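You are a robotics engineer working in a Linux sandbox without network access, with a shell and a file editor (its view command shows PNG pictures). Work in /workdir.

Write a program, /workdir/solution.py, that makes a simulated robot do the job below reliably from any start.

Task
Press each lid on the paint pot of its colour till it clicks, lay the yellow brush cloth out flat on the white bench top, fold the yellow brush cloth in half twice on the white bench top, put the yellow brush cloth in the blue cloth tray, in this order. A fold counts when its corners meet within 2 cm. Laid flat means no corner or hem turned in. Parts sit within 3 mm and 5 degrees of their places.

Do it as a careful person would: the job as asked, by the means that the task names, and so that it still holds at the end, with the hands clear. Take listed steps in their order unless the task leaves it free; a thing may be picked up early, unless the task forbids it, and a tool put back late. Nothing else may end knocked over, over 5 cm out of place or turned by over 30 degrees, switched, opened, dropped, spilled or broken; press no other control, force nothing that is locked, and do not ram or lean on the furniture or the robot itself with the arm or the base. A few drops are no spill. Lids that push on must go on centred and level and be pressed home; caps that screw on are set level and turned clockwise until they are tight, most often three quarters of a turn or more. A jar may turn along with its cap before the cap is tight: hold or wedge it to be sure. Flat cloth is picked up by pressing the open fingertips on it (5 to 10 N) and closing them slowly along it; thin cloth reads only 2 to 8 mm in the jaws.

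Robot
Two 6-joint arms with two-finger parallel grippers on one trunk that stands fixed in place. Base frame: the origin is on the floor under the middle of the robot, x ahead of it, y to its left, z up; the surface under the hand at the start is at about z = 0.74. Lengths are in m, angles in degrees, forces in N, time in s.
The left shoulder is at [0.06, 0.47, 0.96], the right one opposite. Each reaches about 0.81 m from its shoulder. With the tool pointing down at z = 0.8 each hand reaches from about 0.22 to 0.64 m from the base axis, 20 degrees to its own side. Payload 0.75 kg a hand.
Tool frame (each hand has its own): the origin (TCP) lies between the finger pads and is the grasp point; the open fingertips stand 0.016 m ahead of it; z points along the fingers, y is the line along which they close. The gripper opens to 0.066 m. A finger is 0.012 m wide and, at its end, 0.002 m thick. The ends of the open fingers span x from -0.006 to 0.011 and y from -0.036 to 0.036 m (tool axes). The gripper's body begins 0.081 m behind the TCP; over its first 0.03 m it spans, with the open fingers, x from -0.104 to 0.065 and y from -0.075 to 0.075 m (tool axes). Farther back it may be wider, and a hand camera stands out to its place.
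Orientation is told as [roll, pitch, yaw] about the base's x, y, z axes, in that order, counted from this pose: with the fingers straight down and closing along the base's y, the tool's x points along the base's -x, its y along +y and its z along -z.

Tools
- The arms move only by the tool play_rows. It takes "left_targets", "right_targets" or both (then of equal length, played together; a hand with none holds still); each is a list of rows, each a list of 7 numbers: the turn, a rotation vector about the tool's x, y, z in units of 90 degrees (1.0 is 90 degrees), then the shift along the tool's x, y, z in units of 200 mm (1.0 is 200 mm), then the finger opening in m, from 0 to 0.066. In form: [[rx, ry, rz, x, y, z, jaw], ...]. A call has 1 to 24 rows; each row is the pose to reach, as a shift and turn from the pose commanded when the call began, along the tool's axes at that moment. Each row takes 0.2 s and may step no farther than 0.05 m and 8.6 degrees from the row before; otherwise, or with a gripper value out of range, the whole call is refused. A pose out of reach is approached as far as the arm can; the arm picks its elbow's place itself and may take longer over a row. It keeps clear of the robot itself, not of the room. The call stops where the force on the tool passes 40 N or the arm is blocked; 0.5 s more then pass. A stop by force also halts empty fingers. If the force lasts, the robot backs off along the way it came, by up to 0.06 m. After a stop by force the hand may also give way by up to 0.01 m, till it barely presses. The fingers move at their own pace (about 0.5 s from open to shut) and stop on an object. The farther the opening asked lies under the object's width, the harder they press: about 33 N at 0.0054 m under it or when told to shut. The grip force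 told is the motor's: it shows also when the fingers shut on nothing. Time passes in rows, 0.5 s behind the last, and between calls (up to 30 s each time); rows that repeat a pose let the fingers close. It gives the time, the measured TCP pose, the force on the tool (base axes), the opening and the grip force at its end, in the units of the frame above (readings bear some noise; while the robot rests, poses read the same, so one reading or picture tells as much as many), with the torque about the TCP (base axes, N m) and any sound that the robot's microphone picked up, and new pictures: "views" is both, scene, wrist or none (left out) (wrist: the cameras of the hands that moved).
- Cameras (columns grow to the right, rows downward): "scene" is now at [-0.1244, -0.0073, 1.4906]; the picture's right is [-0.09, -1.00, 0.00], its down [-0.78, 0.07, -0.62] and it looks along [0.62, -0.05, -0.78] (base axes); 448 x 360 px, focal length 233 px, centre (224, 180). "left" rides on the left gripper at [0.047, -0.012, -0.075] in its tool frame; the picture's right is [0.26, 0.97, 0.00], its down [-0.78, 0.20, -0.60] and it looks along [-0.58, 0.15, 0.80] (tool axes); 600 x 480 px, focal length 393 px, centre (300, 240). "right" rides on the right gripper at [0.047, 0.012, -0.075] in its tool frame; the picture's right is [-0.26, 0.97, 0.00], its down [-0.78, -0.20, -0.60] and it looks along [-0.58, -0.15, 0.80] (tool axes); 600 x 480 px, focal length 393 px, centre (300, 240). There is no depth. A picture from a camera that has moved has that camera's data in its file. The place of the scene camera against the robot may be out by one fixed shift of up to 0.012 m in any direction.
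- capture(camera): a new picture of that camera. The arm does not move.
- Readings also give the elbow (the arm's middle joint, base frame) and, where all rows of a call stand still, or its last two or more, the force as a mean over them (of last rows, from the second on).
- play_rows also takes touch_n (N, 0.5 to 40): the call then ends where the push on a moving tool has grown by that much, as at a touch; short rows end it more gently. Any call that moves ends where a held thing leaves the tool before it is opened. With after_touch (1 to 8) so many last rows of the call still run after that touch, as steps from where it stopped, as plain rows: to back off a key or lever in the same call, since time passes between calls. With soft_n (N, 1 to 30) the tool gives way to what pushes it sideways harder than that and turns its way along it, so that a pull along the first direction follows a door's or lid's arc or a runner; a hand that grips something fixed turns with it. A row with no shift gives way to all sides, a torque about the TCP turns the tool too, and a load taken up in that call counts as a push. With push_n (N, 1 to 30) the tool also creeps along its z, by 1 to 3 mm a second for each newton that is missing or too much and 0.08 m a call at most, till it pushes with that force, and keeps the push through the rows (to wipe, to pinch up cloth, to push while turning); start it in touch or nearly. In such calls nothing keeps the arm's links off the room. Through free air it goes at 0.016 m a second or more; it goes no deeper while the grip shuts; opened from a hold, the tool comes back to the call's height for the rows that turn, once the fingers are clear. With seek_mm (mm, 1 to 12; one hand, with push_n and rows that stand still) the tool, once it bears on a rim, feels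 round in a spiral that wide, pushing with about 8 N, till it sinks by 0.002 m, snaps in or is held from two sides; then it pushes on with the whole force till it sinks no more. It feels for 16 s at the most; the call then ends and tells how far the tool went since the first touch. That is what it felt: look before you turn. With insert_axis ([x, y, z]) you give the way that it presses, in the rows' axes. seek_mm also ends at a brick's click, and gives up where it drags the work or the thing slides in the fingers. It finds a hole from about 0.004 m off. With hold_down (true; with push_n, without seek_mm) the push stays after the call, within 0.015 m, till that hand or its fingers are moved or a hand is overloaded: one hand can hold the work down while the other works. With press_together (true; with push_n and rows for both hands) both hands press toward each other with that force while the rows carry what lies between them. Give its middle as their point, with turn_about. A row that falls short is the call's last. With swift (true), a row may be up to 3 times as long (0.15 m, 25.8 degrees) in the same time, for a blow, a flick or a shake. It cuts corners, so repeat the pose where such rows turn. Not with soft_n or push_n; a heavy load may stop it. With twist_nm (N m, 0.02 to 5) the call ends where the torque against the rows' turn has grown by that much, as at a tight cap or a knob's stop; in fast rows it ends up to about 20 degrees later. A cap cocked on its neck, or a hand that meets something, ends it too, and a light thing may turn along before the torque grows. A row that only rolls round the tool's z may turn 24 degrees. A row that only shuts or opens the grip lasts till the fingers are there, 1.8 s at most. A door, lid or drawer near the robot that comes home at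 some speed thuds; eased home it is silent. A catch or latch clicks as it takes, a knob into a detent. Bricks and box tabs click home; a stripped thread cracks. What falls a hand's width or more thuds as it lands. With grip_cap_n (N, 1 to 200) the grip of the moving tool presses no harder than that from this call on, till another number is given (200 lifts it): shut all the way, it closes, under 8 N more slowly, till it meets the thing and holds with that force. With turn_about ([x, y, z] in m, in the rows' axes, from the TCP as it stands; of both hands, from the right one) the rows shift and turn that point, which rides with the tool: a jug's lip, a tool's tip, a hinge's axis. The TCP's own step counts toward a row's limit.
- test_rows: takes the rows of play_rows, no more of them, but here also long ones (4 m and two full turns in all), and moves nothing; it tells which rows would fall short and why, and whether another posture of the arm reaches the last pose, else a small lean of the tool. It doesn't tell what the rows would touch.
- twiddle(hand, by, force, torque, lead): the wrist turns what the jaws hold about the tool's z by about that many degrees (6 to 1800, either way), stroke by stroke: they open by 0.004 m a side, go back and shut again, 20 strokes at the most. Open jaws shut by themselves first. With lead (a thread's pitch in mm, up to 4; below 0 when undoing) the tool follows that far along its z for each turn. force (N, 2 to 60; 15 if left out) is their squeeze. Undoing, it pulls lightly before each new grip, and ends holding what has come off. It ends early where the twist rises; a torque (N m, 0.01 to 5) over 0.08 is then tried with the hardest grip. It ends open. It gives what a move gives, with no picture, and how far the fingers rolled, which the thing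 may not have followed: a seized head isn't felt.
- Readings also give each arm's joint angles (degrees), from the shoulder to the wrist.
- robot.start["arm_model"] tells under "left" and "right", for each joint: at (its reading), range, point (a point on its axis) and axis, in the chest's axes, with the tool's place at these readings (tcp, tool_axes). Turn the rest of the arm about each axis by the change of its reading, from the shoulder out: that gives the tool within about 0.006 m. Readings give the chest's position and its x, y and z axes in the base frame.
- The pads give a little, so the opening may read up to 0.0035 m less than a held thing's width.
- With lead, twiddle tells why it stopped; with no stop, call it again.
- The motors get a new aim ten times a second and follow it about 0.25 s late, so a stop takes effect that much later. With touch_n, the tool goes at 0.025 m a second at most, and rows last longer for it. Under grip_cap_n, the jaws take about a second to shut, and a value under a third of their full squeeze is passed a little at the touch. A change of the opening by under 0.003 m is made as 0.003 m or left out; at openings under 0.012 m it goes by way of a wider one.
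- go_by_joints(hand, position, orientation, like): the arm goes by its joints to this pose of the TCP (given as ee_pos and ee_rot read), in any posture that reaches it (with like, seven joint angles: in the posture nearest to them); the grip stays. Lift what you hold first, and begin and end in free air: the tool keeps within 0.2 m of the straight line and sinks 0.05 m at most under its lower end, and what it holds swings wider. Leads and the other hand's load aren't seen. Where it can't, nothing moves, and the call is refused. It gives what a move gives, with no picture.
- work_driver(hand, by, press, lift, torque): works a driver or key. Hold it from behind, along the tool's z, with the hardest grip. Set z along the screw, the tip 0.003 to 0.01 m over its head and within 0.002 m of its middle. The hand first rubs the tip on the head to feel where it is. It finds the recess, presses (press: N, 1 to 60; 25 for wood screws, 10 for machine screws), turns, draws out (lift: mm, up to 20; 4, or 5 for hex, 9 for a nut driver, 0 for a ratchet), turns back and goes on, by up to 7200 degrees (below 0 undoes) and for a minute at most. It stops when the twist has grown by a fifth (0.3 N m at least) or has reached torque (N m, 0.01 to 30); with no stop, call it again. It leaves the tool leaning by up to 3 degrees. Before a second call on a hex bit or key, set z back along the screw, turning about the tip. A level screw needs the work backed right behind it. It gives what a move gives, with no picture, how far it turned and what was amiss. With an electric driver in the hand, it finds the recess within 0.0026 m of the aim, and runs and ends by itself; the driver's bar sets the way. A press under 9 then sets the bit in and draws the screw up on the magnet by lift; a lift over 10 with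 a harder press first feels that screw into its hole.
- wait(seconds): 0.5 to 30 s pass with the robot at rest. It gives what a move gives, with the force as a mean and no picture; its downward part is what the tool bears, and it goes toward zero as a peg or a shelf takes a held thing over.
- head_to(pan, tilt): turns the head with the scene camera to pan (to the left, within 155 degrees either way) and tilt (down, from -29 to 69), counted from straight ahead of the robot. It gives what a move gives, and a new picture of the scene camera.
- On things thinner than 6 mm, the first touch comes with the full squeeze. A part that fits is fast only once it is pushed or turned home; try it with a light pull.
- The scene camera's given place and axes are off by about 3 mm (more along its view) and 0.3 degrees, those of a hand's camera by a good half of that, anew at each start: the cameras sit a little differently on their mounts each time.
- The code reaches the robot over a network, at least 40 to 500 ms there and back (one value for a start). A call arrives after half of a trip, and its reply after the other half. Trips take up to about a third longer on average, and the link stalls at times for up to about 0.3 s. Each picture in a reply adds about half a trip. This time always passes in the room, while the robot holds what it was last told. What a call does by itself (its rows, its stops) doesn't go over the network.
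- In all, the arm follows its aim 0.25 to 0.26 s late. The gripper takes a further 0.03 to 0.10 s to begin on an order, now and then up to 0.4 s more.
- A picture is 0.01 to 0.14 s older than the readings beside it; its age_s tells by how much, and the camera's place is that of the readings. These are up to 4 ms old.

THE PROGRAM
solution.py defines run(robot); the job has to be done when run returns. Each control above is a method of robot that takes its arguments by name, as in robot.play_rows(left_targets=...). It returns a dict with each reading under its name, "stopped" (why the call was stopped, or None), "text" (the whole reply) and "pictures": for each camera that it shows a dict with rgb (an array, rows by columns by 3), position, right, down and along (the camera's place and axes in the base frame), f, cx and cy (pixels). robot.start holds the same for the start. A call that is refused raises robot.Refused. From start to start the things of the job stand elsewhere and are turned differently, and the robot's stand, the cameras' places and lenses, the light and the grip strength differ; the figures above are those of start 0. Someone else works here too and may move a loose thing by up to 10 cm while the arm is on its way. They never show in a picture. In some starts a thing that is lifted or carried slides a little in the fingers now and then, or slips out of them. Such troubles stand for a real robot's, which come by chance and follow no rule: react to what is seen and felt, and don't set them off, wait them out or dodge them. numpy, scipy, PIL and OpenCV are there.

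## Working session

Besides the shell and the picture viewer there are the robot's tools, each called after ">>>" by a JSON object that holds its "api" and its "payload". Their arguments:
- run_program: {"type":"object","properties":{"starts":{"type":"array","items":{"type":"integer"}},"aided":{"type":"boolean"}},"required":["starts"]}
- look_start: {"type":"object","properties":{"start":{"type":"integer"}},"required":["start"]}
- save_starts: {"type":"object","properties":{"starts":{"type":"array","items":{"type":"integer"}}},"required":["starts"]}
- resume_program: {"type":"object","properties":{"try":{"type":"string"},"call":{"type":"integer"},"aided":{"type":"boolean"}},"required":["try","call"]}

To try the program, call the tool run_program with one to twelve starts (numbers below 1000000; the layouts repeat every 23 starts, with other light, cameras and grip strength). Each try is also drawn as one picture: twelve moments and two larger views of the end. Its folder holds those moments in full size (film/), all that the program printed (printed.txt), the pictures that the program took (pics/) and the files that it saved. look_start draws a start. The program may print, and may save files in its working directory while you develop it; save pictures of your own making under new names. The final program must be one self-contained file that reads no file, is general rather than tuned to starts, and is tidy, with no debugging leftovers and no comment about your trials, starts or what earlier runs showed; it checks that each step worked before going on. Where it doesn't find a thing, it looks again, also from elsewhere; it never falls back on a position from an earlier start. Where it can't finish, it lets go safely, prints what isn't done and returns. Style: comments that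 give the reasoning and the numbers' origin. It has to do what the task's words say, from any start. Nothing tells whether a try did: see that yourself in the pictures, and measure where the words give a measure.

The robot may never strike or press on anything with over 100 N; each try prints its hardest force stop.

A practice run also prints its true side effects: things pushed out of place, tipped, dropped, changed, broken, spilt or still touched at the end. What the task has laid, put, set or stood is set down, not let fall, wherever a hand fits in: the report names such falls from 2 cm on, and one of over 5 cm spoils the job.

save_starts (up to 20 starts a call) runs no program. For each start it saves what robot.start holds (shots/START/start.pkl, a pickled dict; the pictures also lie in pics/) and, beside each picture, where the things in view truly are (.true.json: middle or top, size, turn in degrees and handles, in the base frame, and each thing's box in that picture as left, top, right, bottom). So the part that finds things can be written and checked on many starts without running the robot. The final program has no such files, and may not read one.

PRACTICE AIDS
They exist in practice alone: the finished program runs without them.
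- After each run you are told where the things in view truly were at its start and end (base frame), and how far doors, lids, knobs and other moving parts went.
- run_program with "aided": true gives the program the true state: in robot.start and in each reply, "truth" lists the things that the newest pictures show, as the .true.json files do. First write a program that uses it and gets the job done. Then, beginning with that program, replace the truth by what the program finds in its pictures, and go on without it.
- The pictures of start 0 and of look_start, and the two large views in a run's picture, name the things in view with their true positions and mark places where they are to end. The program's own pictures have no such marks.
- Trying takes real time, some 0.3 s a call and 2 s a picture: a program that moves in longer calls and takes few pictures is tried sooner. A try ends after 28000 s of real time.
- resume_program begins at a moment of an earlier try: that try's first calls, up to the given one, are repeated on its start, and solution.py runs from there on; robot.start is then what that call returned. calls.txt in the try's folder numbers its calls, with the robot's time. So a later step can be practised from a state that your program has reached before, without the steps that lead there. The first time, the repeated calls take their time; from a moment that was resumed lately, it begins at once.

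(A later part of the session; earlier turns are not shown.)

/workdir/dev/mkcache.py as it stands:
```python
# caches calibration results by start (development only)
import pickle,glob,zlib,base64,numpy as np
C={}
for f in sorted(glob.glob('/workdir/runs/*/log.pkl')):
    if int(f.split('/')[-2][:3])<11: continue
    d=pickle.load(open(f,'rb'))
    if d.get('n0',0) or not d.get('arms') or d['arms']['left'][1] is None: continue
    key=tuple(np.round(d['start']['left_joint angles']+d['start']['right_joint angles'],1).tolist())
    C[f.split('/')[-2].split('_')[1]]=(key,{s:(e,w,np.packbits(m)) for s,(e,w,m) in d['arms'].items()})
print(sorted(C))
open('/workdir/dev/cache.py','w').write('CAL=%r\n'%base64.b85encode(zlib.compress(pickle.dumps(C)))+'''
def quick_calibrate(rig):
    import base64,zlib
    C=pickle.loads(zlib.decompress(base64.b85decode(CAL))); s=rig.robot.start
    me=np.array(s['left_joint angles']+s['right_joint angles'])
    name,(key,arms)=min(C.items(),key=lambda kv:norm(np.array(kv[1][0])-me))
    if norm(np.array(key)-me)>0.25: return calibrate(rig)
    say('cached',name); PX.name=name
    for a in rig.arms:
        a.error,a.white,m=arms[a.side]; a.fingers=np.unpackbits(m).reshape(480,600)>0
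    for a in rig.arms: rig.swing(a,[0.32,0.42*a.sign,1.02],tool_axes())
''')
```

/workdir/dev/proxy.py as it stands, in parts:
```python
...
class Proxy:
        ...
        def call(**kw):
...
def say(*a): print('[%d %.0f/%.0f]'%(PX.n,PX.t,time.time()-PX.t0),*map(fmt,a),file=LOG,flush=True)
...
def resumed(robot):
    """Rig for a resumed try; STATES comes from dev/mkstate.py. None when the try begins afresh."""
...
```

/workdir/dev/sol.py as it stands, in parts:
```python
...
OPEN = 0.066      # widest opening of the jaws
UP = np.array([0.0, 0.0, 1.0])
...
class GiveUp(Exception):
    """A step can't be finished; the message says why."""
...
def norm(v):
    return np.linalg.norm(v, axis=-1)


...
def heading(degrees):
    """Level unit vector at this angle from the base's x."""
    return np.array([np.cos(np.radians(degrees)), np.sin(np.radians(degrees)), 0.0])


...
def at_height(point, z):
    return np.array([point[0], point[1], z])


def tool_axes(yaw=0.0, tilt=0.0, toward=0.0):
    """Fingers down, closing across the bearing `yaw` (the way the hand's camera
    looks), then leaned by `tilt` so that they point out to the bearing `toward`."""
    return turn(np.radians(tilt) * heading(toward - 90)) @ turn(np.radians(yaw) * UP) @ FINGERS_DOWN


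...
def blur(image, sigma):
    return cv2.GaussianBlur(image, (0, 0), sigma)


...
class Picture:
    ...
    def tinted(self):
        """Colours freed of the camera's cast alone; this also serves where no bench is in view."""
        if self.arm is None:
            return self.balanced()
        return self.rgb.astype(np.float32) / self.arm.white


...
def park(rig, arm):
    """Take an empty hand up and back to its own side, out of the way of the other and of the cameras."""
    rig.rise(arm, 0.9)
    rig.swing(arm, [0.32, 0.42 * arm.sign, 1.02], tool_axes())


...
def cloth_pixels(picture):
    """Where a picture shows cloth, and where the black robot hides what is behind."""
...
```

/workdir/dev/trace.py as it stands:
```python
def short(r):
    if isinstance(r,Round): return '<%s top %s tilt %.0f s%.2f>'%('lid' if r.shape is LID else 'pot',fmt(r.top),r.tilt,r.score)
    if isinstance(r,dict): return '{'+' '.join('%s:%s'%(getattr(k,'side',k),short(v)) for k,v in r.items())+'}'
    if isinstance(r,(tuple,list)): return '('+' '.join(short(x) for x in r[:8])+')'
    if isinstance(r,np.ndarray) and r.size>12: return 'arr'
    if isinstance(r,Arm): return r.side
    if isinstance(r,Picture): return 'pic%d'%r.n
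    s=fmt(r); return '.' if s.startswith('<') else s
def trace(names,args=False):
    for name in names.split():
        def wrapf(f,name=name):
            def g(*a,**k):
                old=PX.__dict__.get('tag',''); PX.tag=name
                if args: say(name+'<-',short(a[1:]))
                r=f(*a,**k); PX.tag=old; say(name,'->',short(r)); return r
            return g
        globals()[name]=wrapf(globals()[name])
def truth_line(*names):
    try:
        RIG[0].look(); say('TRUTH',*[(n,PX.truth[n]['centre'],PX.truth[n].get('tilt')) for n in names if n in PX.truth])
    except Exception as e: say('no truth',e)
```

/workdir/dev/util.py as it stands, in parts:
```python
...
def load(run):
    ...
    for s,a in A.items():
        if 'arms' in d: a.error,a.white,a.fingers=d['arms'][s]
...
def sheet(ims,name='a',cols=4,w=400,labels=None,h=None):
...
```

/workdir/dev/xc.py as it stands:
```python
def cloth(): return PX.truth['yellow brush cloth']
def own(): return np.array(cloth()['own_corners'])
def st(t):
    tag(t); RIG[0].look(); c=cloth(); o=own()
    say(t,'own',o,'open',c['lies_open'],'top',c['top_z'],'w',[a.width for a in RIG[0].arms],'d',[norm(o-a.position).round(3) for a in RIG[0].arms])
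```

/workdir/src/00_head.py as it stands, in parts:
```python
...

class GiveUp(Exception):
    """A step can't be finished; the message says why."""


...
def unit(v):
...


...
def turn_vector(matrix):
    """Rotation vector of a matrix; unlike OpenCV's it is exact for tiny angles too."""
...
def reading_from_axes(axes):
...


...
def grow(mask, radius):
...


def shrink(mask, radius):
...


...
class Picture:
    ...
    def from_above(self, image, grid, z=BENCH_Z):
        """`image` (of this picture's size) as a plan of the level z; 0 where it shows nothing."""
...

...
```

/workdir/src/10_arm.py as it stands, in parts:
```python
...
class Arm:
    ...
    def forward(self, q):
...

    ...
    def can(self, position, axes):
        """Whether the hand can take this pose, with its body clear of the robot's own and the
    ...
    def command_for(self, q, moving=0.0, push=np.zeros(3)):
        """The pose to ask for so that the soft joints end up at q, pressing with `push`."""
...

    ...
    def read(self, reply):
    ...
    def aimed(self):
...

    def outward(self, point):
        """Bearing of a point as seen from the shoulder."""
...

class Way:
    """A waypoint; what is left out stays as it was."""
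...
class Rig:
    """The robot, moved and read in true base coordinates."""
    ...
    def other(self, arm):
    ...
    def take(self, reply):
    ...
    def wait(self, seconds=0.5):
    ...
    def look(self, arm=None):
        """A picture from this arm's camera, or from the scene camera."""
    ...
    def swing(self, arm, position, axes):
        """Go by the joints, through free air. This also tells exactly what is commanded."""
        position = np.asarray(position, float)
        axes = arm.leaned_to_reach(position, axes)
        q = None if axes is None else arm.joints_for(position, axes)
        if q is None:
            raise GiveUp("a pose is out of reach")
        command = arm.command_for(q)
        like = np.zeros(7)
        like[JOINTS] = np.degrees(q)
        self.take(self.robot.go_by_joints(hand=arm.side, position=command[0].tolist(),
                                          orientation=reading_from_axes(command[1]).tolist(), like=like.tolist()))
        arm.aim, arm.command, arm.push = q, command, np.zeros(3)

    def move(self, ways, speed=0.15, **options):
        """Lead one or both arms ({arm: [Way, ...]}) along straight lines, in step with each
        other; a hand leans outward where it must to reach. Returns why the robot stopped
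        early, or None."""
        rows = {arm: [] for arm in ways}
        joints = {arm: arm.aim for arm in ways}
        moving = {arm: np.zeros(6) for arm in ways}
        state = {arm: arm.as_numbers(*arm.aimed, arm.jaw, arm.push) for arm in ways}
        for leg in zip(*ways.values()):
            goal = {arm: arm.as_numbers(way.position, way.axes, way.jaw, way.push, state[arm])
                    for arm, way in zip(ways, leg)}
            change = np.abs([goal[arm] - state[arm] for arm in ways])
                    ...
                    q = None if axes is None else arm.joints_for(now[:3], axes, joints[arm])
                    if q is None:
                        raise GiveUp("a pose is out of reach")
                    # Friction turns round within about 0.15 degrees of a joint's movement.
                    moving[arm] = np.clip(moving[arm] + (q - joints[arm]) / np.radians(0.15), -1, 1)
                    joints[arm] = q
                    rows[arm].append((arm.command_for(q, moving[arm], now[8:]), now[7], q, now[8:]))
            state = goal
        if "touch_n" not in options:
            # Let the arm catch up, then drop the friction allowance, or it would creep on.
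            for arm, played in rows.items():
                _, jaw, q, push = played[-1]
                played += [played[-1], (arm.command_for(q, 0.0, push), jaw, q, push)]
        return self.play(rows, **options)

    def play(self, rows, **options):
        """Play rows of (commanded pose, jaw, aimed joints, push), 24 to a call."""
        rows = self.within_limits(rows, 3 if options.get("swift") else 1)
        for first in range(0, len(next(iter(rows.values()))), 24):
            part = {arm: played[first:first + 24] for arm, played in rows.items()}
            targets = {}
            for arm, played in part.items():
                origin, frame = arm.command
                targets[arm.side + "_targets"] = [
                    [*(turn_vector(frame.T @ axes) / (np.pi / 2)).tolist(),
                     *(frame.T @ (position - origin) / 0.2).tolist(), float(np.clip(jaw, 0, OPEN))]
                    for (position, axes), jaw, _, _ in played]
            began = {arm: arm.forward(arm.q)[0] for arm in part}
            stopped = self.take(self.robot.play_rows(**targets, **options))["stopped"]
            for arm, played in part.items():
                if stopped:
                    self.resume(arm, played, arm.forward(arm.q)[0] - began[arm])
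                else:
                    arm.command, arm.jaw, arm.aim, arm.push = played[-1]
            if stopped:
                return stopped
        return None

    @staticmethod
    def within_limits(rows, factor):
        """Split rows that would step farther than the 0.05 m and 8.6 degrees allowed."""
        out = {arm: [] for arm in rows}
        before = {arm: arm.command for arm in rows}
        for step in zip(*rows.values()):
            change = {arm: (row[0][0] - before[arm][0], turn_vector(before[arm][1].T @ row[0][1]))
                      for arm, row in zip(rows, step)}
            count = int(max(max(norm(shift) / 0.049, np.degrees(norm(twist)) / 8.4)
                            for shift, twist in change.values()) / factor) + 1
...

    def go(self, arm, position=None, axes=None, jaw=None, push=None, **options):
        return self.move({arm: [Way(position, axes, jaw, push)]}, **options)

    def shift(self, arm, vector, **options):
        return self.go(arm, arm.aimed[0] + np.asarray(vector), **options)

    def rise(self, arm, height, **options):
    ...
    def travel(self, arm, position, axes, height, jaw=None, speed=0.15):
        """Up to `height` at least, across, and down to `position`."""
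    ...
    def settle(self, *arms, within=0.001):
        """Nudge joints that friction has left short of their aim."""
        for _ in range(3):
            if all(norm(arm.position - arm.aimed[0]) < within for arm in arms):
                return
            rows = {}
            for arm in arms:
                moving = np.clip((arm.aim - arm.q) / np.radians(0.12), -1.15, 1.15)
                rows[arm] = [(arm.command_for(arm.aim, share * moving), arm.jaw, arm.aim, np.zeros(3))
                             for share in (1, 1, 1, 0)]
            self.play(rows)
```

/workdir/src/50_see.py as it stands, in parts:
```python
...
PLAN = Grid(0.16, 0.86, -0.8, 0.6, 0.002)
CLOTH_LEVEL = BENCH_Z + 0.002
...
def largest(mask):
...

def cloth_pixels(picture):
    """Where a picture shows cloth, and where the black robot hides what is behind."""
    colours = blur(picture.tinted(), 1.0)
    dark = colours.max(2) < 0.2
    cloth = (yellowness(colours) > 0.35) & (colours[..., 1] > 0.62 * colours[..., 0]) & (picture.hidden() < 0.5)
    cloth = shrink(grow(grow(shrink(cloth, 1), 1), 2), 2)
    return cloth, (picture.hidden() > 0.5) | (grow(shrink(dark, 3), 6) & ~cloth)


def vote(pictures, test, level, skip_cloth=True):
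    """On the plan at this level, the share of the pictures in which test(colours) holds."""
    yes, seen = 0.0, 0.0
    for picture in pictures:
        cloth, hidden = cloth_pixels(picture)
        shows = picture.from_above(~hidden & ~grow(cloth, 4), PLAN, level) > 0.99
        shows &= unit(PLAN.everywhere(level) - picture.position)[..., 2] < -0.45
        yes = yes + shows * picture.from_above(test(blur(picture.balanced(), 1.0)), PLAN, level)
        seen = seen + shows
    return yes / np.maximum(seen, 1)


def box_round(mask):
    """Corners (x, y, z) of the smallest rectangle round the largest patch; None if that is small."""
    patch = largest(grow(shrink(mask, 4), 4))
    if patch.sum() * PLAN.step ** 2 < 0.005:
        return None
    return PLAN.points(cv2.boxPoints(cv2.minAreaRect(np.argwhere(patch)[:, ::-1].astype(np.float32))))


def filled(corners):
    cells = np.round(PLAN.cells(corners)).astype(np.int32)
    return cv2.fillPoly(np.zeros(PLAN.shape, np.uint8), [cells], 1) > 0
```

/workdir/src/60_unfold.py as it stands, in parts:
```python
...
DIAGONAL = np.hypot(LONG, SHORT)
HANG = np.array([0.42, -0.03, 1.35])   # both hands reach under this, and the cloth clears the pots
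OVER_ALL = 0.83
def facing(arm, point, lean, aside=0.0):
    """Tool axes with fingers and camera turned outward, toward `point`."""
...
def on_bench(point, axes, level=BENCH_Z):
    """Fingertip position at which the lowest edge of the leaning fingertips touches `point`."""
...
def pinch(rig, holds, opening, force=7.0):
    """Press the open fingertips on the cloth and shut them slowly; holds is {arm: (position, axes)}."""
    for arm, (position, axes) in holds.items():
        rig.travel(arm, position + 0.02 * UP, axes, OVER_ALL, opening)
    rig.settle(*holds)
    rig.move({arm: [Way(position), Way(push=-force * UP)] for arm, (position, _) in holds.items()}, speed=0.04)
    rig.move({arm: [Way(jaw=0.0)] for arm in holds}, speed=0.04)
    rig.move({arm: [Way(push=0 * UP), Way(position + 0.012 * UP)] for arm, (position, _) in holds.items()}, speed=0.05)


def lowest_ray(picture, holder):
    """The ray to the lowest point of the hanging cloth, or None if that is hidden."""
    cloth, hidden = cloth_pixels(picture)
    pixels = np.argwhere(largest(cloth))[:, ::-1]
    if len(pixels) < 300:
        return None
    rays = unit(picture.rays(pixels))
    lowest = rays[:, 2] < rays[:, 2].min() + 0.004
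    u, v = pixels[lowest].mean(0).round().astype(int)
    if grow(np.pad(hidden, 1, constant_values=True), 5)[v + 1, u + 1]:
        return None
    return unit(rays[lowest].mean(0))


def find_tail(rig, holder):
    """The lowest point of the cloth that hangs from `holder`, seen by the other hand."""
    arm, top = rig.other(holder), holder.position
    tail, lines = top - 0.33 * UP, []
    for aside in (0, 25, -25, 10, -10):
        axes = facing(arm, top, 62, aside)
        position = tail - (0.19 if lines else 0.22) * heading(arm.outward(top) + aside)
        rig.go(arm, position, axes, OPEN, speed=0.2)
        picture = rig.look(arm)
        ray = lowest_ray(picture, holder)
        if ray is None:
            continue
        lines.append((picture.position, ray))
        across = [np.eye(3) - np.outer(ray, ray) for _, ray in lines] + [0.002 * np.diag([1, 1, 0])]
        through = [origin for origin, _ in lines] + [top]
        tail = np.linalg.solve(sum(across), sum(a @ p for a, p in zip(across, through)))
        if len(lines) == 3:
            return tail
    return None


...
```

```bash
cd /workdir
python3 - <<'E'
import re
p='/workdir/src/10_arm.py'; s=open(p).read()
s=s.replace('''            stopped = self.take(self.robot.play_rows(**targets, **options))["stopped"]
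''','''            stopped = self.take(self.robot.play_rows(**targets, **options))["stopped"]
            if "out of reach" in self.reply["text"]:
                for arm in part:
                    arm.aim, arm.command, arm.push = arm.q.copy(), arm.command_for(arm.q), np.zeros(3)
                raise GiveUp("an arm couldn't follow its path")
''')
open(p,'w').write(s)
p='/workdir/src/60_unfold.py'; s=open(p).read()
s=s[:s.index('def find_tail')]+'''def sight_tail(rig, arm, tail, aside):
    """The line from this hand's camera to the cloth's lowest point, which is expected at `tail`."""
    aside *= -arm.sign
    rig.swing(arm, tail - 0.19 * heading(arm.outward(tail) + aside), facing(arm, tail, 70, aside))
    rig.wait()
    picture = rig.look(arm)
    ray = lowest_ray(picture)
    return [] if ray is None else [(picture.position, ray)]


def meeting_point(lines, top):
    """Where the lines of sight meet; if they don't tell, straight under `top`."""
    across = [np.eye(3) - np.outer(ray, ray) for _, ray in lines] + [0.002 * np.diag([1, 1, 0])]
    through = [origin for origin, _ in lines] + [top]
    return np.linalg.solve(sum(across), sum(a @ p for a, p in zip(across, through)))


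def hang(rig, arm, height):
    position = at_height(HANG, height)
    rig.go(arm, position, facing(arm, position, 0), speed=0.2)


def take_tail(rig, holder):
    """With the other hand, grip the lowest point of the cloth that hangs from `holder`.
    Returns how far that is from the holder's fingertips."""
    arm = rig.other(holder)
    lines = sight_tail(rig, arm, at_height(HANG, TAIL_LEVEL + 0.06), 0)
    if not lines:
        raise GiveUp("the hanging cloth isn't seen")
    tail = meeting_point(lines, holder.position)
    hang(rig, holder, min(HANG[2], holder.position[2] + TAIL_LEVEL - tail[2]))
    tail[2] = TAIL_LEVEL
    lines = sight_tail(rig, arm, tail, 30) + sight_tail(rig, arm, tail, 0)
    if not lines:
        raise GiveUp("the hanging cloth isn't seen")
    tail = meeting_point(lines, holder.position)
    way = heading(arm.outward(tail))
    grip = tail + 0.02 * UP + 0.018 * way
    rig.move({arm: [Way(grip - 0.12 * way, facing(arm, tail, 85), OPEN), Way(grip)]}, speed=0.1)
    rig.go(arm, jaw=0.0, speed=0.05)
    return norm(tail - holder.position)


def come_level(rig, holder, length):
    """Bring `holder` down beside the hand that has the tail, and turn that hand's fingers down."""
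    arm = rig.other(holder)
    beside = arm.aimed[0] + min(0.25, 0.6 * length) * np.array([0, holder.sign, 0]) + 0.04 * UP
    rig.go(holder, beside, facing(holder, beside, 0), speed=0.2)
'''
s=s.replace('def lowest_ray(picture, holder)','def lowest_ray(picture)').replace('HANG = np.array([0.42, -0.03, 1.35])','TAIL_LEVEL = 0.89\nHANG = np.array([0.45, -0.03, 1.35])')
open(p,'w').write(s)
E
cat > dev/x10.py <<'E'
trace('take_tail meeting_point')
def main(robot):
    rig=Rig(robot); quick_calibrate(rig); st('start')
    arm=rig.right; p=np.array(cloth()['centre']); p[1]-=.02
    R=next(facing(arm,p,l) for l in range(0,46,5) if arm.can(at_height(p,.75),facing(arm,p,l)) and arm.can(at_height(p,.83),facing(arm,p,l)))
    rig.swing(arm,at_height(p,.9),R)
    pinch(rig,{arm:(on_bench(p,R),R)},.035); say('w',arm.width)
    rig.rise(arm,1.0); hang(rig,arm,HANG[2])
    for k in range(4):
        st('hang%d'%k); L=take_tail(rig,arm); o=rig.other(arm); st('taken'); rig.look(o)
        come_level(rig,arm,L); st('level'); rig.look(o)
        if k>0 and L>.40: break
        rig.go(arm,jaw=OPEN); park(rig,arm); arm=o; rig.swing(arm,HANG,facing(arm,HANG,60))
    p=o.aimed[0]+.04*UP+[0,.04*o.sign,0]; rig.swing(o,p,facing(o,p,0))
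    half=(L-.03)/2
    rig.move({a:[Way(np.array([.42,-.06+a.sign*half,1.05]),tool_axes(-a.sign*70,10,-a.sign*70))] for a in rig.arms})
    rig.wait(1); st('stretched'); say('F',rig.left.force,rig.right.force)
    for a in rig.arms: rig.look(a)
E
./build.sh dev/cache.py dev/trace.py dev/xc.py dev/x10.py
```

```text
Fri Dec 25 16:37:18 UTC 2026
```

>>> {"api": "run_program", "payload": {"starts": [0,2,15], "aided": true}}

```text
start 0: the program ran to its end; ended at 109 s after 58 calls; force stops 0; side effects: brush cloth is still touched; picture: runs/016_start0/film.png
truly, at the start (base frame, m): paint pot strip middle [0.441, 0.382, 0.765], turned -73.0 degrees; blue pot lid middle [0.354, 0.2, 0.754], turned 95.0 degrees; green pot lid middle [0.365, 0.109, 0.754], turned -119.0 degrees; red pot lid middle [0.316, 0.373, 0.751], turned 53.0 degrees; black pot lid middle [0.347, 0.267, 0.754], turned 95.0 degrees; yellow brush cloth middle [0.495, -0.048, 0.763], its own corners [[0.417, -0.129, 0.741], [0.49, -0.067, 0.741], [0.587, 0.026, 0.747], [0.415, -0.086, 0.757]], 22% lying open; white bench top top [0.6, -0.23, 0.74], turned -90.0 degrees; cloth tray top [0.457, -0.447, 0.744], turned -116.0 degrees; paint pot board middle [0.395, 0.238, 0.744], turned -85.0 degrees
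truly, at the end (base frame, m): paint pot strip middle [0.441, 0.382, 0.765], turned -73.0 degrees; blue pot lid middle [0.354, 0.2, 0.754], turned 95.0 degrees; green pot lid middle [0.365, 0.109, 0.754], turned -119.0 degrees; red pot lid middle [0.316, 0.373, 0.751], turned 53.0 degrees; black pot lid middle [0.347, 0.267, 0.754], turned 95.0 degrees; yellow brush cloth middle [0.416, -0.067, 0.987], its own corners [[0.404, -0.279, 1.052], [0.415, 0.007, 0.824], [0.405, 0.171, 1.065], [0.388, -0.189, 0.935]], 27% lying open; white bench top top [0.6, -0.23, 0.74], turned -90.0 degrees; cloth tray top [0.457, -0.447, 0.744], turned -116.0 degrees; paint pot board middle [0.395, 0.238, 0.744], turned -85.0 degrees; blue cloth tray middle [0.457, -0.447, 0.752], turned -116.0 degrees

start 2: the program ran to its end; ended at 193 s after 95 calls; force stops 0; side effects: brush cloth is still touched; picture: runs/016_start2/film.png
truly, at the start (base frame, m): paint pot strip middle [0.428, 0.344, 0.766], turned -94.0 degrees; blue pot lid middle [0.278, 0.209, 0.754], turned 9.0 degrees; green pot lid middle [0.33, 0.284, 0.754], turned 89.0 degrees; red pot lid middle [0.317, 0.375, 0.753], turned -51.0 degrees; black pot lid middle [0.385, 0.122, 0.754], turned 164.0 degrees; yellow brush cloth middle [0.47, -0.113, 0.763], its own corners [[0.386, -0.194, 0.742], [0.472, -0.141, 0.741], [0.557, -0.053, 0.741], [0.376, -0.109, 0.75]], 23% lying open; white bench top top [0.6, -0.23, 0.74], turned -90.0 degrees; cloth tray top [0.418, -0.507, 0.744], turned -78.0 degrees; paint pot board middle [0.361, 0.234, 0.744], turned -96.0 degrees
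truly, at the end (base frame, m): paint pot strip middle [0.428, 0.344, 0.766], turned -94.0 degrees; blue pot lid middle [0.278, 0.209, 0.754], turned 9.0 degrees; green pot lid middle [0.33, 0.284, 0.754], turned 89.0 degrees; red pot lid middle [0.317, 0.375, 0.753], turned -51.0 degrees; black pot lid middle [0.385, 0.121, 0.754], turned 164.0 degrees; yellow brush cloth middle [0.469, 0.044, 0.827], its own corners [[0.438, -0.091, 0.894], [0.481, 0.135, 0.744], [0.438, 0.194, 0.949], [0.411, -0.009, 0.741]], 27% lying open; cloth tray top [0.418, -0.507, 0.744], turned -78.0 degrees; paint pot board middle [0.361, 0.234, 0.744], turned -96.0 degrees
Refused: it found no way there; nothing moved

start 15: the program ran to its end; ended at 30 s after 17 calls; force stops 0; side effects: none; picture: runs/016_start15/film.png
truly, at the start (base frame, m): paint pot strip middle [0.457, 0.332, 0.764], turned 96.0 degrees; blue pot lid middle [0.271, 0.199, 0.753], turned -78.0 degrees; green pot lid middle [0.344, 0.152, 0.754], turned 94.0 degrees; red pot lid middle [0.329, 0.351, 0.754], turned 130.0 degrees; black pot lid middle [0.316, 0.268, 0.754], turned 91.0 degrees; yellow brush cloth middle [0.457, -0.088, 0.762], its own corners [[0.377, -0.17, 0.745], [0.474, -0.104, 0.741], [0.532, -0.009, 0.741], [0.395, -0.103, 0.761]], 24% lying open; white bench top top [0.6, -0.23, 0.74], turned -90.0 degrees; cloth tray top [0.428, -0.404, 0.744], turned -100.0 degrees; paint pot board middle [0.362, 0.235, 0.744], turned -89.0 degrees
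truly, at the end (base frame, m): paint pot strip middle [0.457, 0.332, 0.764], turned 96.0 degrees; blue pot lid middle [0.271, 0.199, 0.753], turned -78.0 degrees; green pot lid middle [0.344, 0.152, 0.754], turned 94.0 degrees; red pot lid middle [0.329, 0.351, 0.754], turned 130.0 degrees; black pot lid middle [0.316, 0.268, 0.754], turned 91.0 degrees; yellow brush cloth middle [0.46, -0.092, 0.756], its own corners [[0.383, -0.189, 0.743], [0.48, -0.106, 0.741], [0.532, -0.009, 0.741], [0.395, -0.115, 0.749]], 26% lying open; white bench top top [0.6, -0.23, 0.74], turned -90.0 degrees; cloth tray top [0.428, -0.404, 0.744], turned -100.0 degrees; paint pot board middle [0.362, 0.235, 0.744], turned -89.0 degrees
<run_path>.GiveUp: the hanging cloth isn't seen
```

```bash
cd /workdir && for s in 0 2 15; do dev/lg 016_start$s ' own | w |take_tail|>>|F ' 400 | sed -e 's/own.*open/open/' ; done; cd dev; python3 -c "
from util import *
P=load('016_start0')['pics'][1:]
sheet([p.rgb[::-1,::-1] if p.arm else p.rgb for p in P],'a',6,270,[p.tag for p in P])"
```

```text
[3 4/3] start open 0.22 top 0.812 w [0.0659, 0.0659] d [[0.622 0.585 0.547 0.576], [0.415 0.481 0.587 0.436]]
[11 22/33] w 0.003
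[14 28/69] hang0 open 0.13 top 1.391 w [0.0659, 0.003] d [[0.545 0.51 0.461 0.457], [0.115 0.15 0.11 0.135]]
[26 54/142] take_tail -> 0.2211
[27 54/143] taken open 0.14 top 1.087 w [0.0016, 0.003] d [[0.243 0.07 0.043 0.151], [0.118 0.173 0.236 0.134]]
[30 57/152] level open 0.17 top 0.943 w [0.0016, 0.003] d [[0.233 0.199 0.043 0.175], [0.119 0.176 0.171 0.137]]
[35 65/169] hang1 open 0.09 top 1.363 w [0.0016, 0.0659] d [[0.422 0.222 0.041 0.304], [0.438 0.449 0.513 0.405]]
[47 94/226] take_tail -> 0.4216
[48 94/227] taken open 0.09 top 1.334 w [0.0016, 0.0019] d [[0.425 0.225 0.043 0.308], [0.029 0.178 0.376 0.16 ]]
[51 99/242] level open 0.27 top 0.979 w [0.0016, 0.0019] d [[0.264 0.242 0.042 0.302], [0.029 0.198 0.272 0.105]]
[56 108/267] stretched open 0.27 top 1.081 w [0.0016, 0.0019] d [[0.416 0.26 0.041 0.346], [0.027 0.347 0.428 0.136]]
[56 108/267] F [-0.91 0.97 -1.35] [-0.65 -0.42 -1.08]
[3 4/3] start open 0.23 top 0.809 w [0.066, 0.066] d [[0.676 0.644 0.597 0.596], [0.364 0.422 0.517 0.415]]
[11 25/48] w 0.0044
[14 32/68] hang0 open 0.12 top 1.38 w [0.066, 0.0044] d [[0.553 0.493 0.47 0.468], [0.106 0.137 0.254 0.151]]
[26 64/134] take_tail -> 0.2624
[27 64/135] taken open 0.11 top 1.172 w [0.0024, 0.0044] d [[0.222 0.102 0.036 0.108], [0.106 0.15 0.269 0.166]]
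[30 68/150] level open 0.21 top 0.99 w [0.0024, 0.0044] d [[0.223 0.044 0.036 0.028], [0.1 0.13 0.186 0.154]]
[35 74/172] hang1 open 0.09 top 1.365 w [0.0028, 0.0656] d [[0.431 0.182 0.037 0.348], [0.428 0.383 0.508 0.446]]
[47 109/242] take_tail -> 0.3821
[48 109/244] taken open 0.1 top 1.34 w [0.0028, 0.0024] d [[0.433 0.186 0.038 0.35 ], [0.084 0.2 0.335 0.04 ]]
[51 113/256] level open 0.22 top 1.014 w [0.0024, 0.0024] d [[0.281 0.222 0.043 0.36 ], [0.084 0.244 0.257 0.143]]
[56 120/274] hang2 open 0.12 top 1.377 w [0.066, 0.0024] d [[0.553 0.447 0.409 0.521], [0.086 0.289 0.36 0.175]]
[68 149/324] take_tail -> 0.3542
[69 149/325] taken open 0.12 top 1.277 w [0.002, 0.0024] d [[0.304 0.091 0.024 0.172], [0.085 0.282 0.354 0.173]]
[72 153/334] level open 0.23 top 0.985 w [0.002, 0.0024] d [[0.264 0.167 0.024 0.232], [0.086 0.275 0.225 0.196]]
[77 160/348] hang3 open 0.1 top 1.355 w [0.002, 0.066] d [[0.447 0.209 0.024 0.365], [0.378 0.447 0.502 0.42 ]]
[89 187/401] take_tail -> 0.4479
[90 187/402] taken open 0.11 top 1.352 w [0.002, 0.0012] d [[0.446 0.209 0.025 0.367], [0.038 0.23 0.407 0.098]]
[93 191/411] level open 0.27 top 0.963 w [0.002, 0.0012] d [[0.277 0.212 0.032 0.286], [0.038 0.266 0.269 0.189]]
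[3 4/3] start open 0.24 top 0.809 w [0.066, 0.066] d [[0.653 0.613 0.553 0.588], [0.375 0.447 0.539 0.415]]
[10 18/24] >> stopped in row 5 (right hand): the held thing left the tool; the commanded pose is now the measured one
[11 19/27] w 0.0286
[14 26/31] hang0 open 0.26 top 0.809 w [0.066, 0.0286] d [[0.671 0.616 0.553 0.604], [0.641 0.626 0.628 0.62 ]]
 st('hang%d'%k); L=take_tail(rig,arm); o=rig.other(arm); st('taken'); rig.look(o)
 File "solution.py", line 1185, in take_tail
```

View /workdir/dev/a.png

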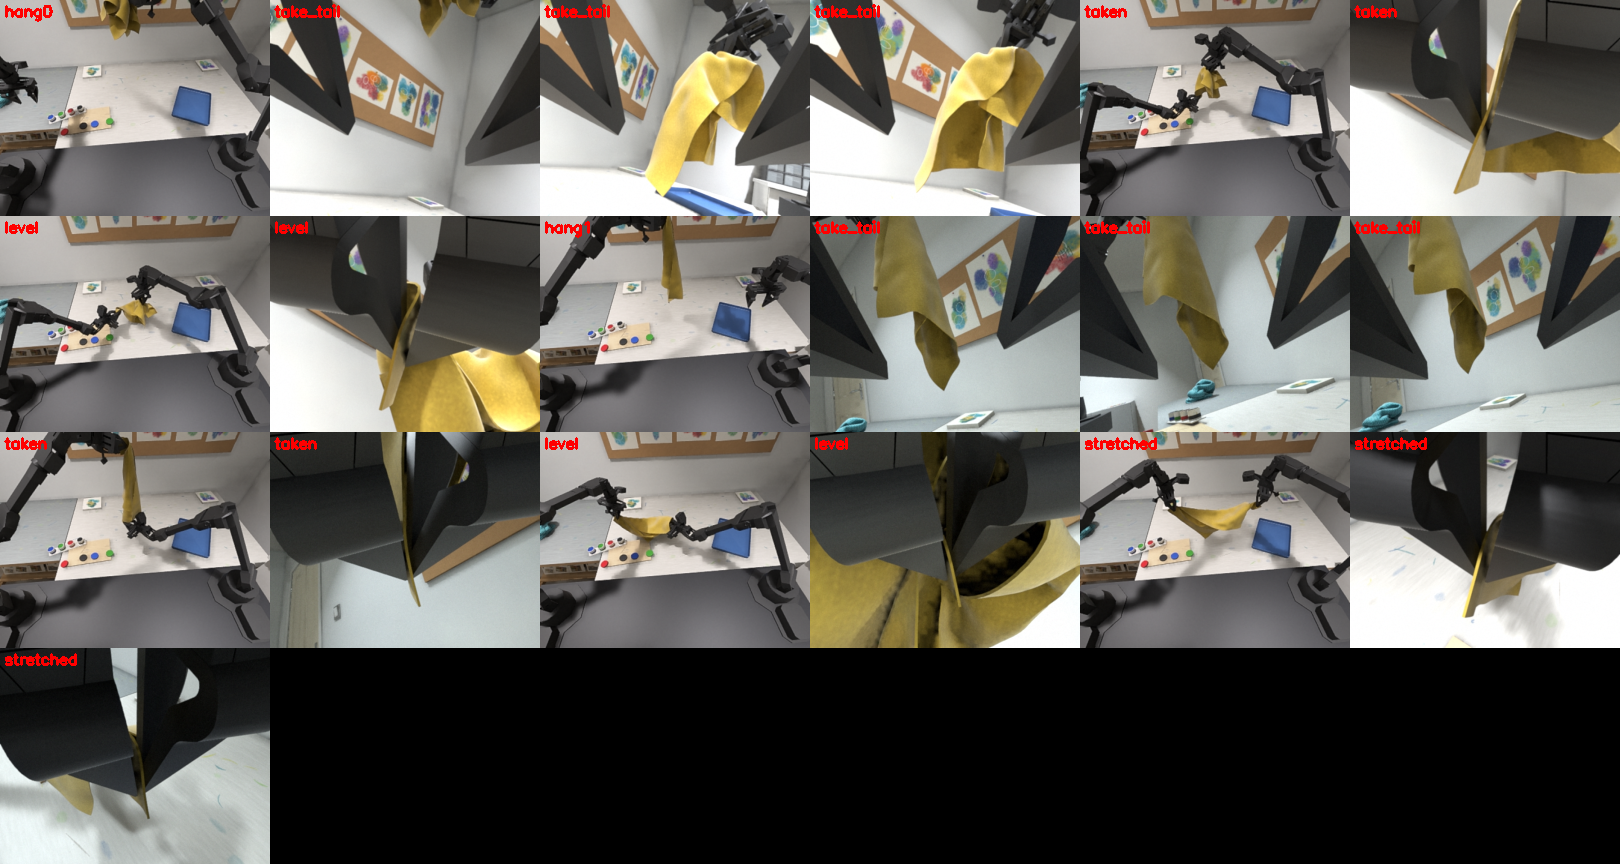

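```bash
cd /workdir && dev/lg 016_start2 'meeting|hang1|hang2|taken' 200 | cut -c1-150; cd dev; python3 -c "
from util import *
P=[p for p in load('016_start2')['pics'] if p.tag=='take_tail'][3:9]
ims=[p.rgb[::-1,::-1] for p in P]+[np.where(cloth_pixels(p)[0][...,None],255,np.where(cloth_pixels(p)[1][...,None],0,p.rgb))[::-1,::-1] for p in P]
sheet(ims,'a',6,270)"
```

```text
[17 36/77] meeting_point -> [0.4852 0.0137 1.0868]
[24 50/108] meeting_point -> [0.4681 -0.0449 0.8916]
[26 64/134] ## taken
[27 64/135] taken own [[0.38 -0.099 1.111] [0.46 -0.012 1.004] [0.465 -0.045 0.885] [0.448 0.011 0.992]] open 0.11 top 1.172 w [0.0024, 0.0044] d [[0.
[34 74/171] ## hang1
[35 74/172] hang1 own [[0.413 -0.016 0.909] [0.474 -0.101 1.17 ] [0.439 -0.018 1.309] [0.463 0.003 0.992]] open 0.09 top 1.365 w [0.0028, 0.0656] d [[
[38 79/186] meeting_point -> [0.4433 -0.0228 0.9161]
[45 93/214] meeting_point -> [0.4554 -0.0223 0.9328]
[47 109/242] ## taken
[48 109/244] taken own [[0.431 -0.036 0.882] [0.456 -0.086 1.138] [0.432 -0.012 1.287] [0.469 0.027 0.97 ]] open 0.1 top 1.34 w [0.0028, 0.0024] d [[0
[55 120/273] ## hang2
[56 120/274] hang2 own [[0.405 -0.063 1.28 ] [0.378 -0.023 1.061] [0.414 0.022 0.985] [0.415 -0.07 1.175]] open 0.12 top 1.377 w [0.066, 0.0024] d [[0
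[59 125/285] meeting_point -> [0.4576 -0.0236 0.9997]
[66 139/309] meeting_point -> [0.4356 -0.028 0.8784]
[68 149/324] ## taken
[69 149/325] taken own [[0.393 -0.082 1.198] [0.384 -0.009 0.959] [0.436 -0.038 0.879] [0.414 -0.069 1.068]] open 0.12 top 1.277 w [0.002, 0.0024] d [
[80 164/356] meeting_point -> [0.4786 -0.0697 0.8916]
[87 178/387] meeting_point -> [0.453 -0.0844 0.8908]
[89 187/401] ## taken
[90 187/402] taken own [[0.437 -0.091 0.894] [0.465 -0.001 1.129] [0.439 -0.027 1.314] [0.405 -0.024 0.972]] open 0.11 top 1.352 w [0.002, 0.0012] d [
```

View /workdir/dev/a.png

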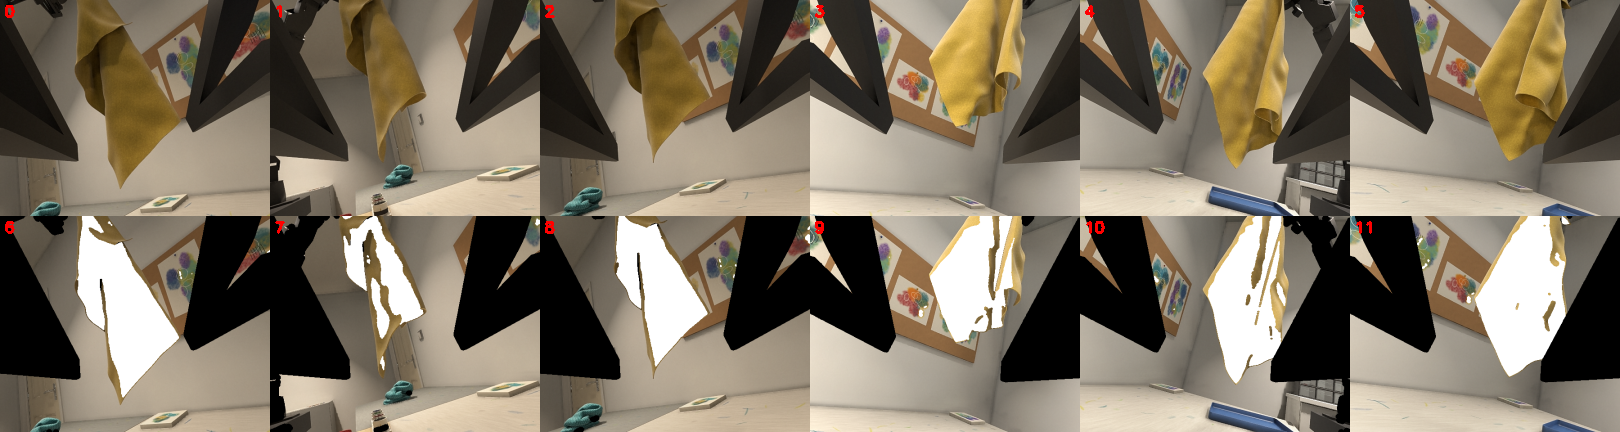

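```bash
cd /workdir/dev; cat > an13.py <<'E'
from util import *
rows=[]
P=[p for p in load('016_start2')['pics'] if p.tag=='take_tail']; Q=[p for p in load('016_start0')['pics'] if p.tag=='take_tail']
S=[P[4],P[6],Q[1],Q[4]]+[load('014_start%d'%k)['pics'][i] for k,i in((0,3),(15,0),(8,3),(22,4))]
ims=[];hs=[];ss=[]
for p in S:
    c=blur(p.tinted(),1.0); R,G,B=c.transpose(2,0,1); sat=(R-B)/(R+.03); hue=(G-B)/np.maximum(R-B,.01)
    ims.append(p.rgb); hs.append(np.where((sat>.1)[...,None],cv2.applyColorMap(((hue-.3)/.8*255).clip(0,255).astype(np.uint8),cv2.COLORMAP_JET)[...,::-1],0))
    H=np.histogram2d(hue.ravel(),sat.ravel(),200,[[.2,1.2],[0,1]])[0][::-1]; H=np.log1p(H)*45; H[::20]+=50; H[:,::20]+=50; ss.append(H)
sheet(ims+hs+ss,'a',8,220,h=200)
E
python3 an13.py
```

```text
(no output)
```

View /workdir/dev/a.png

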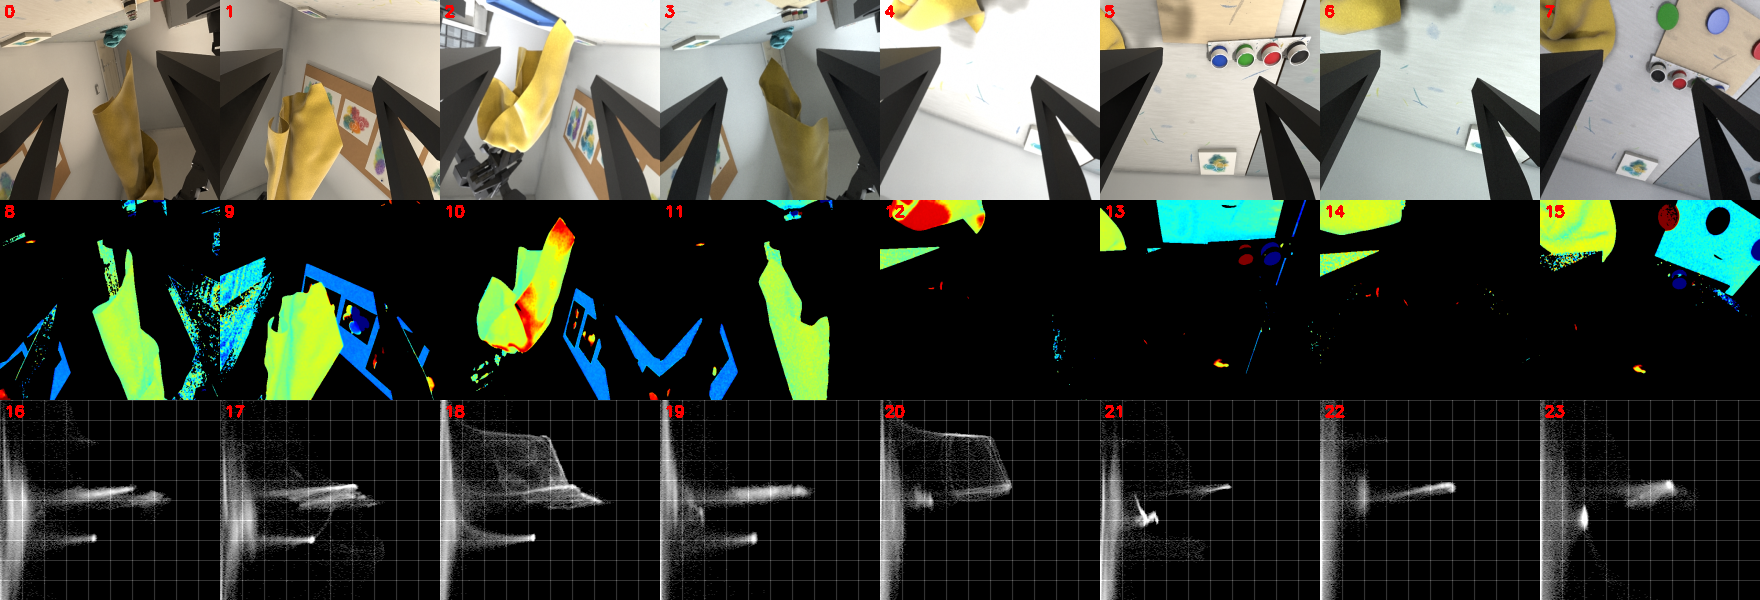

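```bash
cd /workdir
python3 - <<'E'
p='/workdir/src/00_head.py'; s=open(p).read()
s=s.replace('''class GiveUp(Exception):
    """A step can't be finished; the message says why."""
''','''class Setback(Exception):
    """An attempt at a step has failed; the message says why."""
''')
open(p,'w').write(s)
import glob
for p in glob.glob('/workdir/src/*.py'):
    s=open(p).read().replace('GiveUp','Setback'); open(p,'w').write(s)
p='/workdir/src/10_arm.py'; s=open(p).read()
a=s.index('    def play(self'); b=s.index('    @staticmethod\n    def within_limits')
s=s[:a]+'''    def play(self, rows, **options):
        """Play rows of (commanded pose, jaw, aimed joints, push), 24 to a call."""
        rows = self.within_limits(rows, 3 if options.get("swift") else 1)
        for first in range(0, len(next(iter(rows.values()))), 24):
            part = {arm: played[first:first + 24] for arm, played in rows.items()}
            targets = {}
            for arm, played in part.items():
                origin, frame = arm.command
                targets[arm.side + "_targets"] = [
                    [*(turn_vector(frame.T @ axes) / (np.pi / 2)).tolist(),
                     *(frame.T @ (position - origin) / 0.2).tolist(), float(np.clip(jaw, 0, OPEN))]
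                    for (position, axes), jaw, _, _ in played]
            reply = self.take(self.robot.play_rows(**targets, **options))
            if reply["stopped"] or "out of reach" in reply["text"]:
                for arm in part:
                    arm.aim, arm.command, arm.push = arm.q.copy(), arm.forward(arm.q), np.zeros(3)
                raise Setback(reply["stopped"] or "an arm couldn't follow its path")
            for arm, played in part.items():
                arm.command, arm.jaw, arm.aim, arm.push = played[-1]

'''+s[b:]
a=s.index('    @staticmethod\n    def resume'); b=s.index('    def go(self')
s=s[:a]+s[b:]
s=s.replace('''        other; a hand leans outward where it must to reach. Returns why the robot stopped
        early, or None."""''','''        other; a hand leans outward where it must to reach."""''')
s=s.replace('''        if "touch_n" not in options:
            # Let the arm catch up, then drop the friction allowance, or it would creep on.
            for arm, played in rows.items():
                _, jaw, q, push = played[-1]
                played += [played[-1], (arm.command_for(q, 0.0, push), jaw, q, push)]
        return self.play(rows, **options)''','''        # Let the arm catch up, then drop the friction allowance, or it would creep on.
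        for arm, played in rows.items():
            _, jaw, q, push = played[-1]
            played += [played[-1], (arm.command_for(q, 0.0, push), jaw, q, push)]
        self.play(rows, **options)''')
s=s.replace('return self.move(','self.move(').replace('return self.go(','self.go(')
s=s.replace('''        self.take(self.robot.go_by_joints(hand=arm.side, position=command[0].tolist(),
                                          orientation=reading_from_axes(command[1]).tolist(), like=like.tolist()))
''','''        try:
            self.take(self.robot.go_by_joints(hand=arm.side, position=command[0].tolist(),
                                              orientation=reading_from_axes(command[1]).tolist(), like=like.tolist()))
        except self.robot.Refused as refusal:
            raise Setback(str(refusal)) from refusal
''')
open(p,'w').write(s)
for p in ('/workdir/src/20_calib.py','/workdir/src/30_round.py'):
    s=open(p).read().replace('except (Setback, rig.robot.Refused):','except Setback:'); open(p,'w').write(s)

p='/workdir/src/50_see.py'; s=open(p).read()
a=s.index('def cloth_pixels'); b=s.index('def vote')
s=s[:a]+'''def cloth_pixels(picture):
    """Where a picture shows cloth, and where the black robot hides what is behind.
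    Red's lead over blue is 0.3 to 0.75 of it on the cloth, and about 0.2 on wood. Green lies
    0.66 to 1 of the way from blue to red on the cloth, 0.6 on wood and 0.5 on cork."""
    red, green, blue = blur(picture.tinted(), 1.0).transpose(2, 0, 1)
    hue = (green - blue) / np.maximum(red - blue, 0.01)
    cloth = (red - blue > 0.28 * (red + 0.05)) & (hue > 0.63) & (hue < 1.2) & (picture.hidden() < 0.5)
    cloth = shrink(grow(shrink(cloth, 1), 3), 2)
    dark = np.maximum(np.maximum(red, green), blue) < 0.2
    return cloth, (picture.hidden() > 0.5) | (grow(shrink(dark, 3), 6) & ~cloth)


def cloth_plan(pictures, level=CLOTH_LEVEL):
    """On the plan: where all the pictures that see a place show cloth, and what they see."""
    cloth, seen = np.ones(PLAN.shape, bool), np.zeros(PLAN.shape, bool)
    for picture in pictures:
        yellow, hidden = cloth_pixels(picture)
        shows = picture.from_above(~hidden, PLAN, level) > 0.99
        cloth &= ~shows | (picture.from_above(yellow, PLAN, level) > 0.5)
        seen |= shows
    return cloth & seen, seen


def spots(mask):
    return PLAN.points(np.argwhere(mask)[:, ::-1])


def tip_of(points, direction):
    """The end of these points in a direction, and the way from there into the cloth."""
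    reach = points @ direction
    tip = points[reach > reach.max() - 0.002].mean(0)
    return tip, unit(points[norm(points - tip) < 0.05].mean(0) - tip)


'''+s[b:]
open(p,'w').write(s)

p='/workdir/src/60_unfold.py'; s=open(p).read()
s=s.replace('''    rig.move({arm: [Way(position), Way(push=-force * UP)] for arm, (position, _) in holds.items()}, speed=0.04)
    rig.move({arm: [Way(jaw=0.0)] for arm in holds}, speed=0.04)
''','''    for _ in range(3):
        rig.move({arm: [Way(position), Way(push=-force * UP)] for arm, (position, _) in holds.items()}, speed=0.04)
        try:
            rig.move({arm: [Way(jaw=0.0)] for arm in holds}, speed=0.04)
            break
        except Setback:   # cloth that gives way between the jaws is at times reported as lost
            for arm in holds:
                arm.jaw = arm.width
''')
s+='''

def grip_axes(arm, point, yaws):
    """The most upright way to pinch at `point`. The hand leans only about its closing line,
    so that both fingertips touch."""
    for lean, yaw in itertools.product((0, 5, 10, -10, 15, -15, 20, -20, 25, 30, 35, 40, 45), yaws):
        axes = tool_axes(yaw, lean, yaw)
        if arm.can(on_bench(point, axes), axes):
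            return axes
    raise Setback("the cloth is out of reach")


def look_close(rig, arm, point, axes):
    """The cloth round `point`, seen from over it."""
    position = point - 0.15 * axes[:, 2] + 0.05 * axes[:, 0]
    rig.travel(arm, position, axes, OVER_ALL, OPEN)
    return spots(cloth_plan([rig.look(arm)])[0])


def corner_hold(rig, arm, tip, inward, yaws, inset=0.028):
    """Look at the corner near `tip`; returns the pose for pinching it, and the corner."""
    points = look_close(rig, arm, tip + inset * inward, grip_axes(arm, tip + inset * inward, yaws))
    points = points[norm(points - tip) < 0.07]
    if len(points) < 100:
        raise Setback("a corner isn't where it was")
    tip, inward = tip_of(points, -inward)
    axes = grip_axes(arm, tip + inset * inward, yaws)
    return (on_bench(tip + inset * inward, axes), axes), tip


def both(rig, *stations, **options):
    """Lead the hands side by side through stations of (middle, distance apart along y)."""
    rig.move({arm: [Way(np.array(middle) + [0, arm.sign * apart / 2, 0], arm.hold) for middle, apart in stations]
              for arm in rig.arms}, **options)
'''
open(p,'w').write(s)
E
python3 dev/mkstate.py 016_start0:58
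cat > dev/x11.py <<'E'
trace('tip_of corner_hold')
def flaps(rig,L):
    for a in rig.arms: a.hold=tool_axes(-a.sign*70)
    y=-.07
    both(rig,([.42,y,1.05],L+.0)); st('str'); say('F',rig.left.force,rig.right.force,norm(rig.left.position-rig.right.position))
    both(rig,([.42,y,1.05],L-.12),([.42,y,1.05],L),([.42,y,1.05],L-.12),([.42,y,1.05],L),speed=.45,swift=True); rig.wait(1); st('shaken')
    both(rig,([.29,y,1.0],L),([.52,y,.83],L-.01)); st('flaps')
    pts=spots(largest(cloth_plan([PICS[-1]])[0])); tip,inw=tip_of(pts,heading(170))
    arm=max(rig.arms,key=lambda a:norm(a.position-tip))
    rig.go(arm,jaw=OPEN); rig.rise(arm,.92)
    hold,tip=corner_hold(rig,arm,tip,inw,arm.outward(tip)+np.array([0,20,-20,40,-40])); st('seen')
    pinch(rig,{arm:hold},.028); st('pinched')
    for a in rig.arms: a.hold=tool_axes(-a.sign*45)
    both(rig,([.38,y,.95],.2),([.33,y,1.17],.23)); rig.wait(1); st('two')
    both(rig,([.27,y,1.14],.23),([.56,y,.84],.23),([.57,y,.80],.23)); st('laid')
    rig.move({a:[Way(jaw=.03)] for a in rig.arms},speed=.05); 
    for a in rig.arms: rig.shift(a,[-.05,0.05*a.sign,.1]); park(rig,a)
    st('free')
def main(robot):
    rig=resumed(robot); st('res'); flaps(rig,.42)
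E
./build.sh dev/cache.py dev/trace.py dev/xc.py dev/x11.py
```

```text
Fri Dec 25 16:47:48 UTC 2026
```

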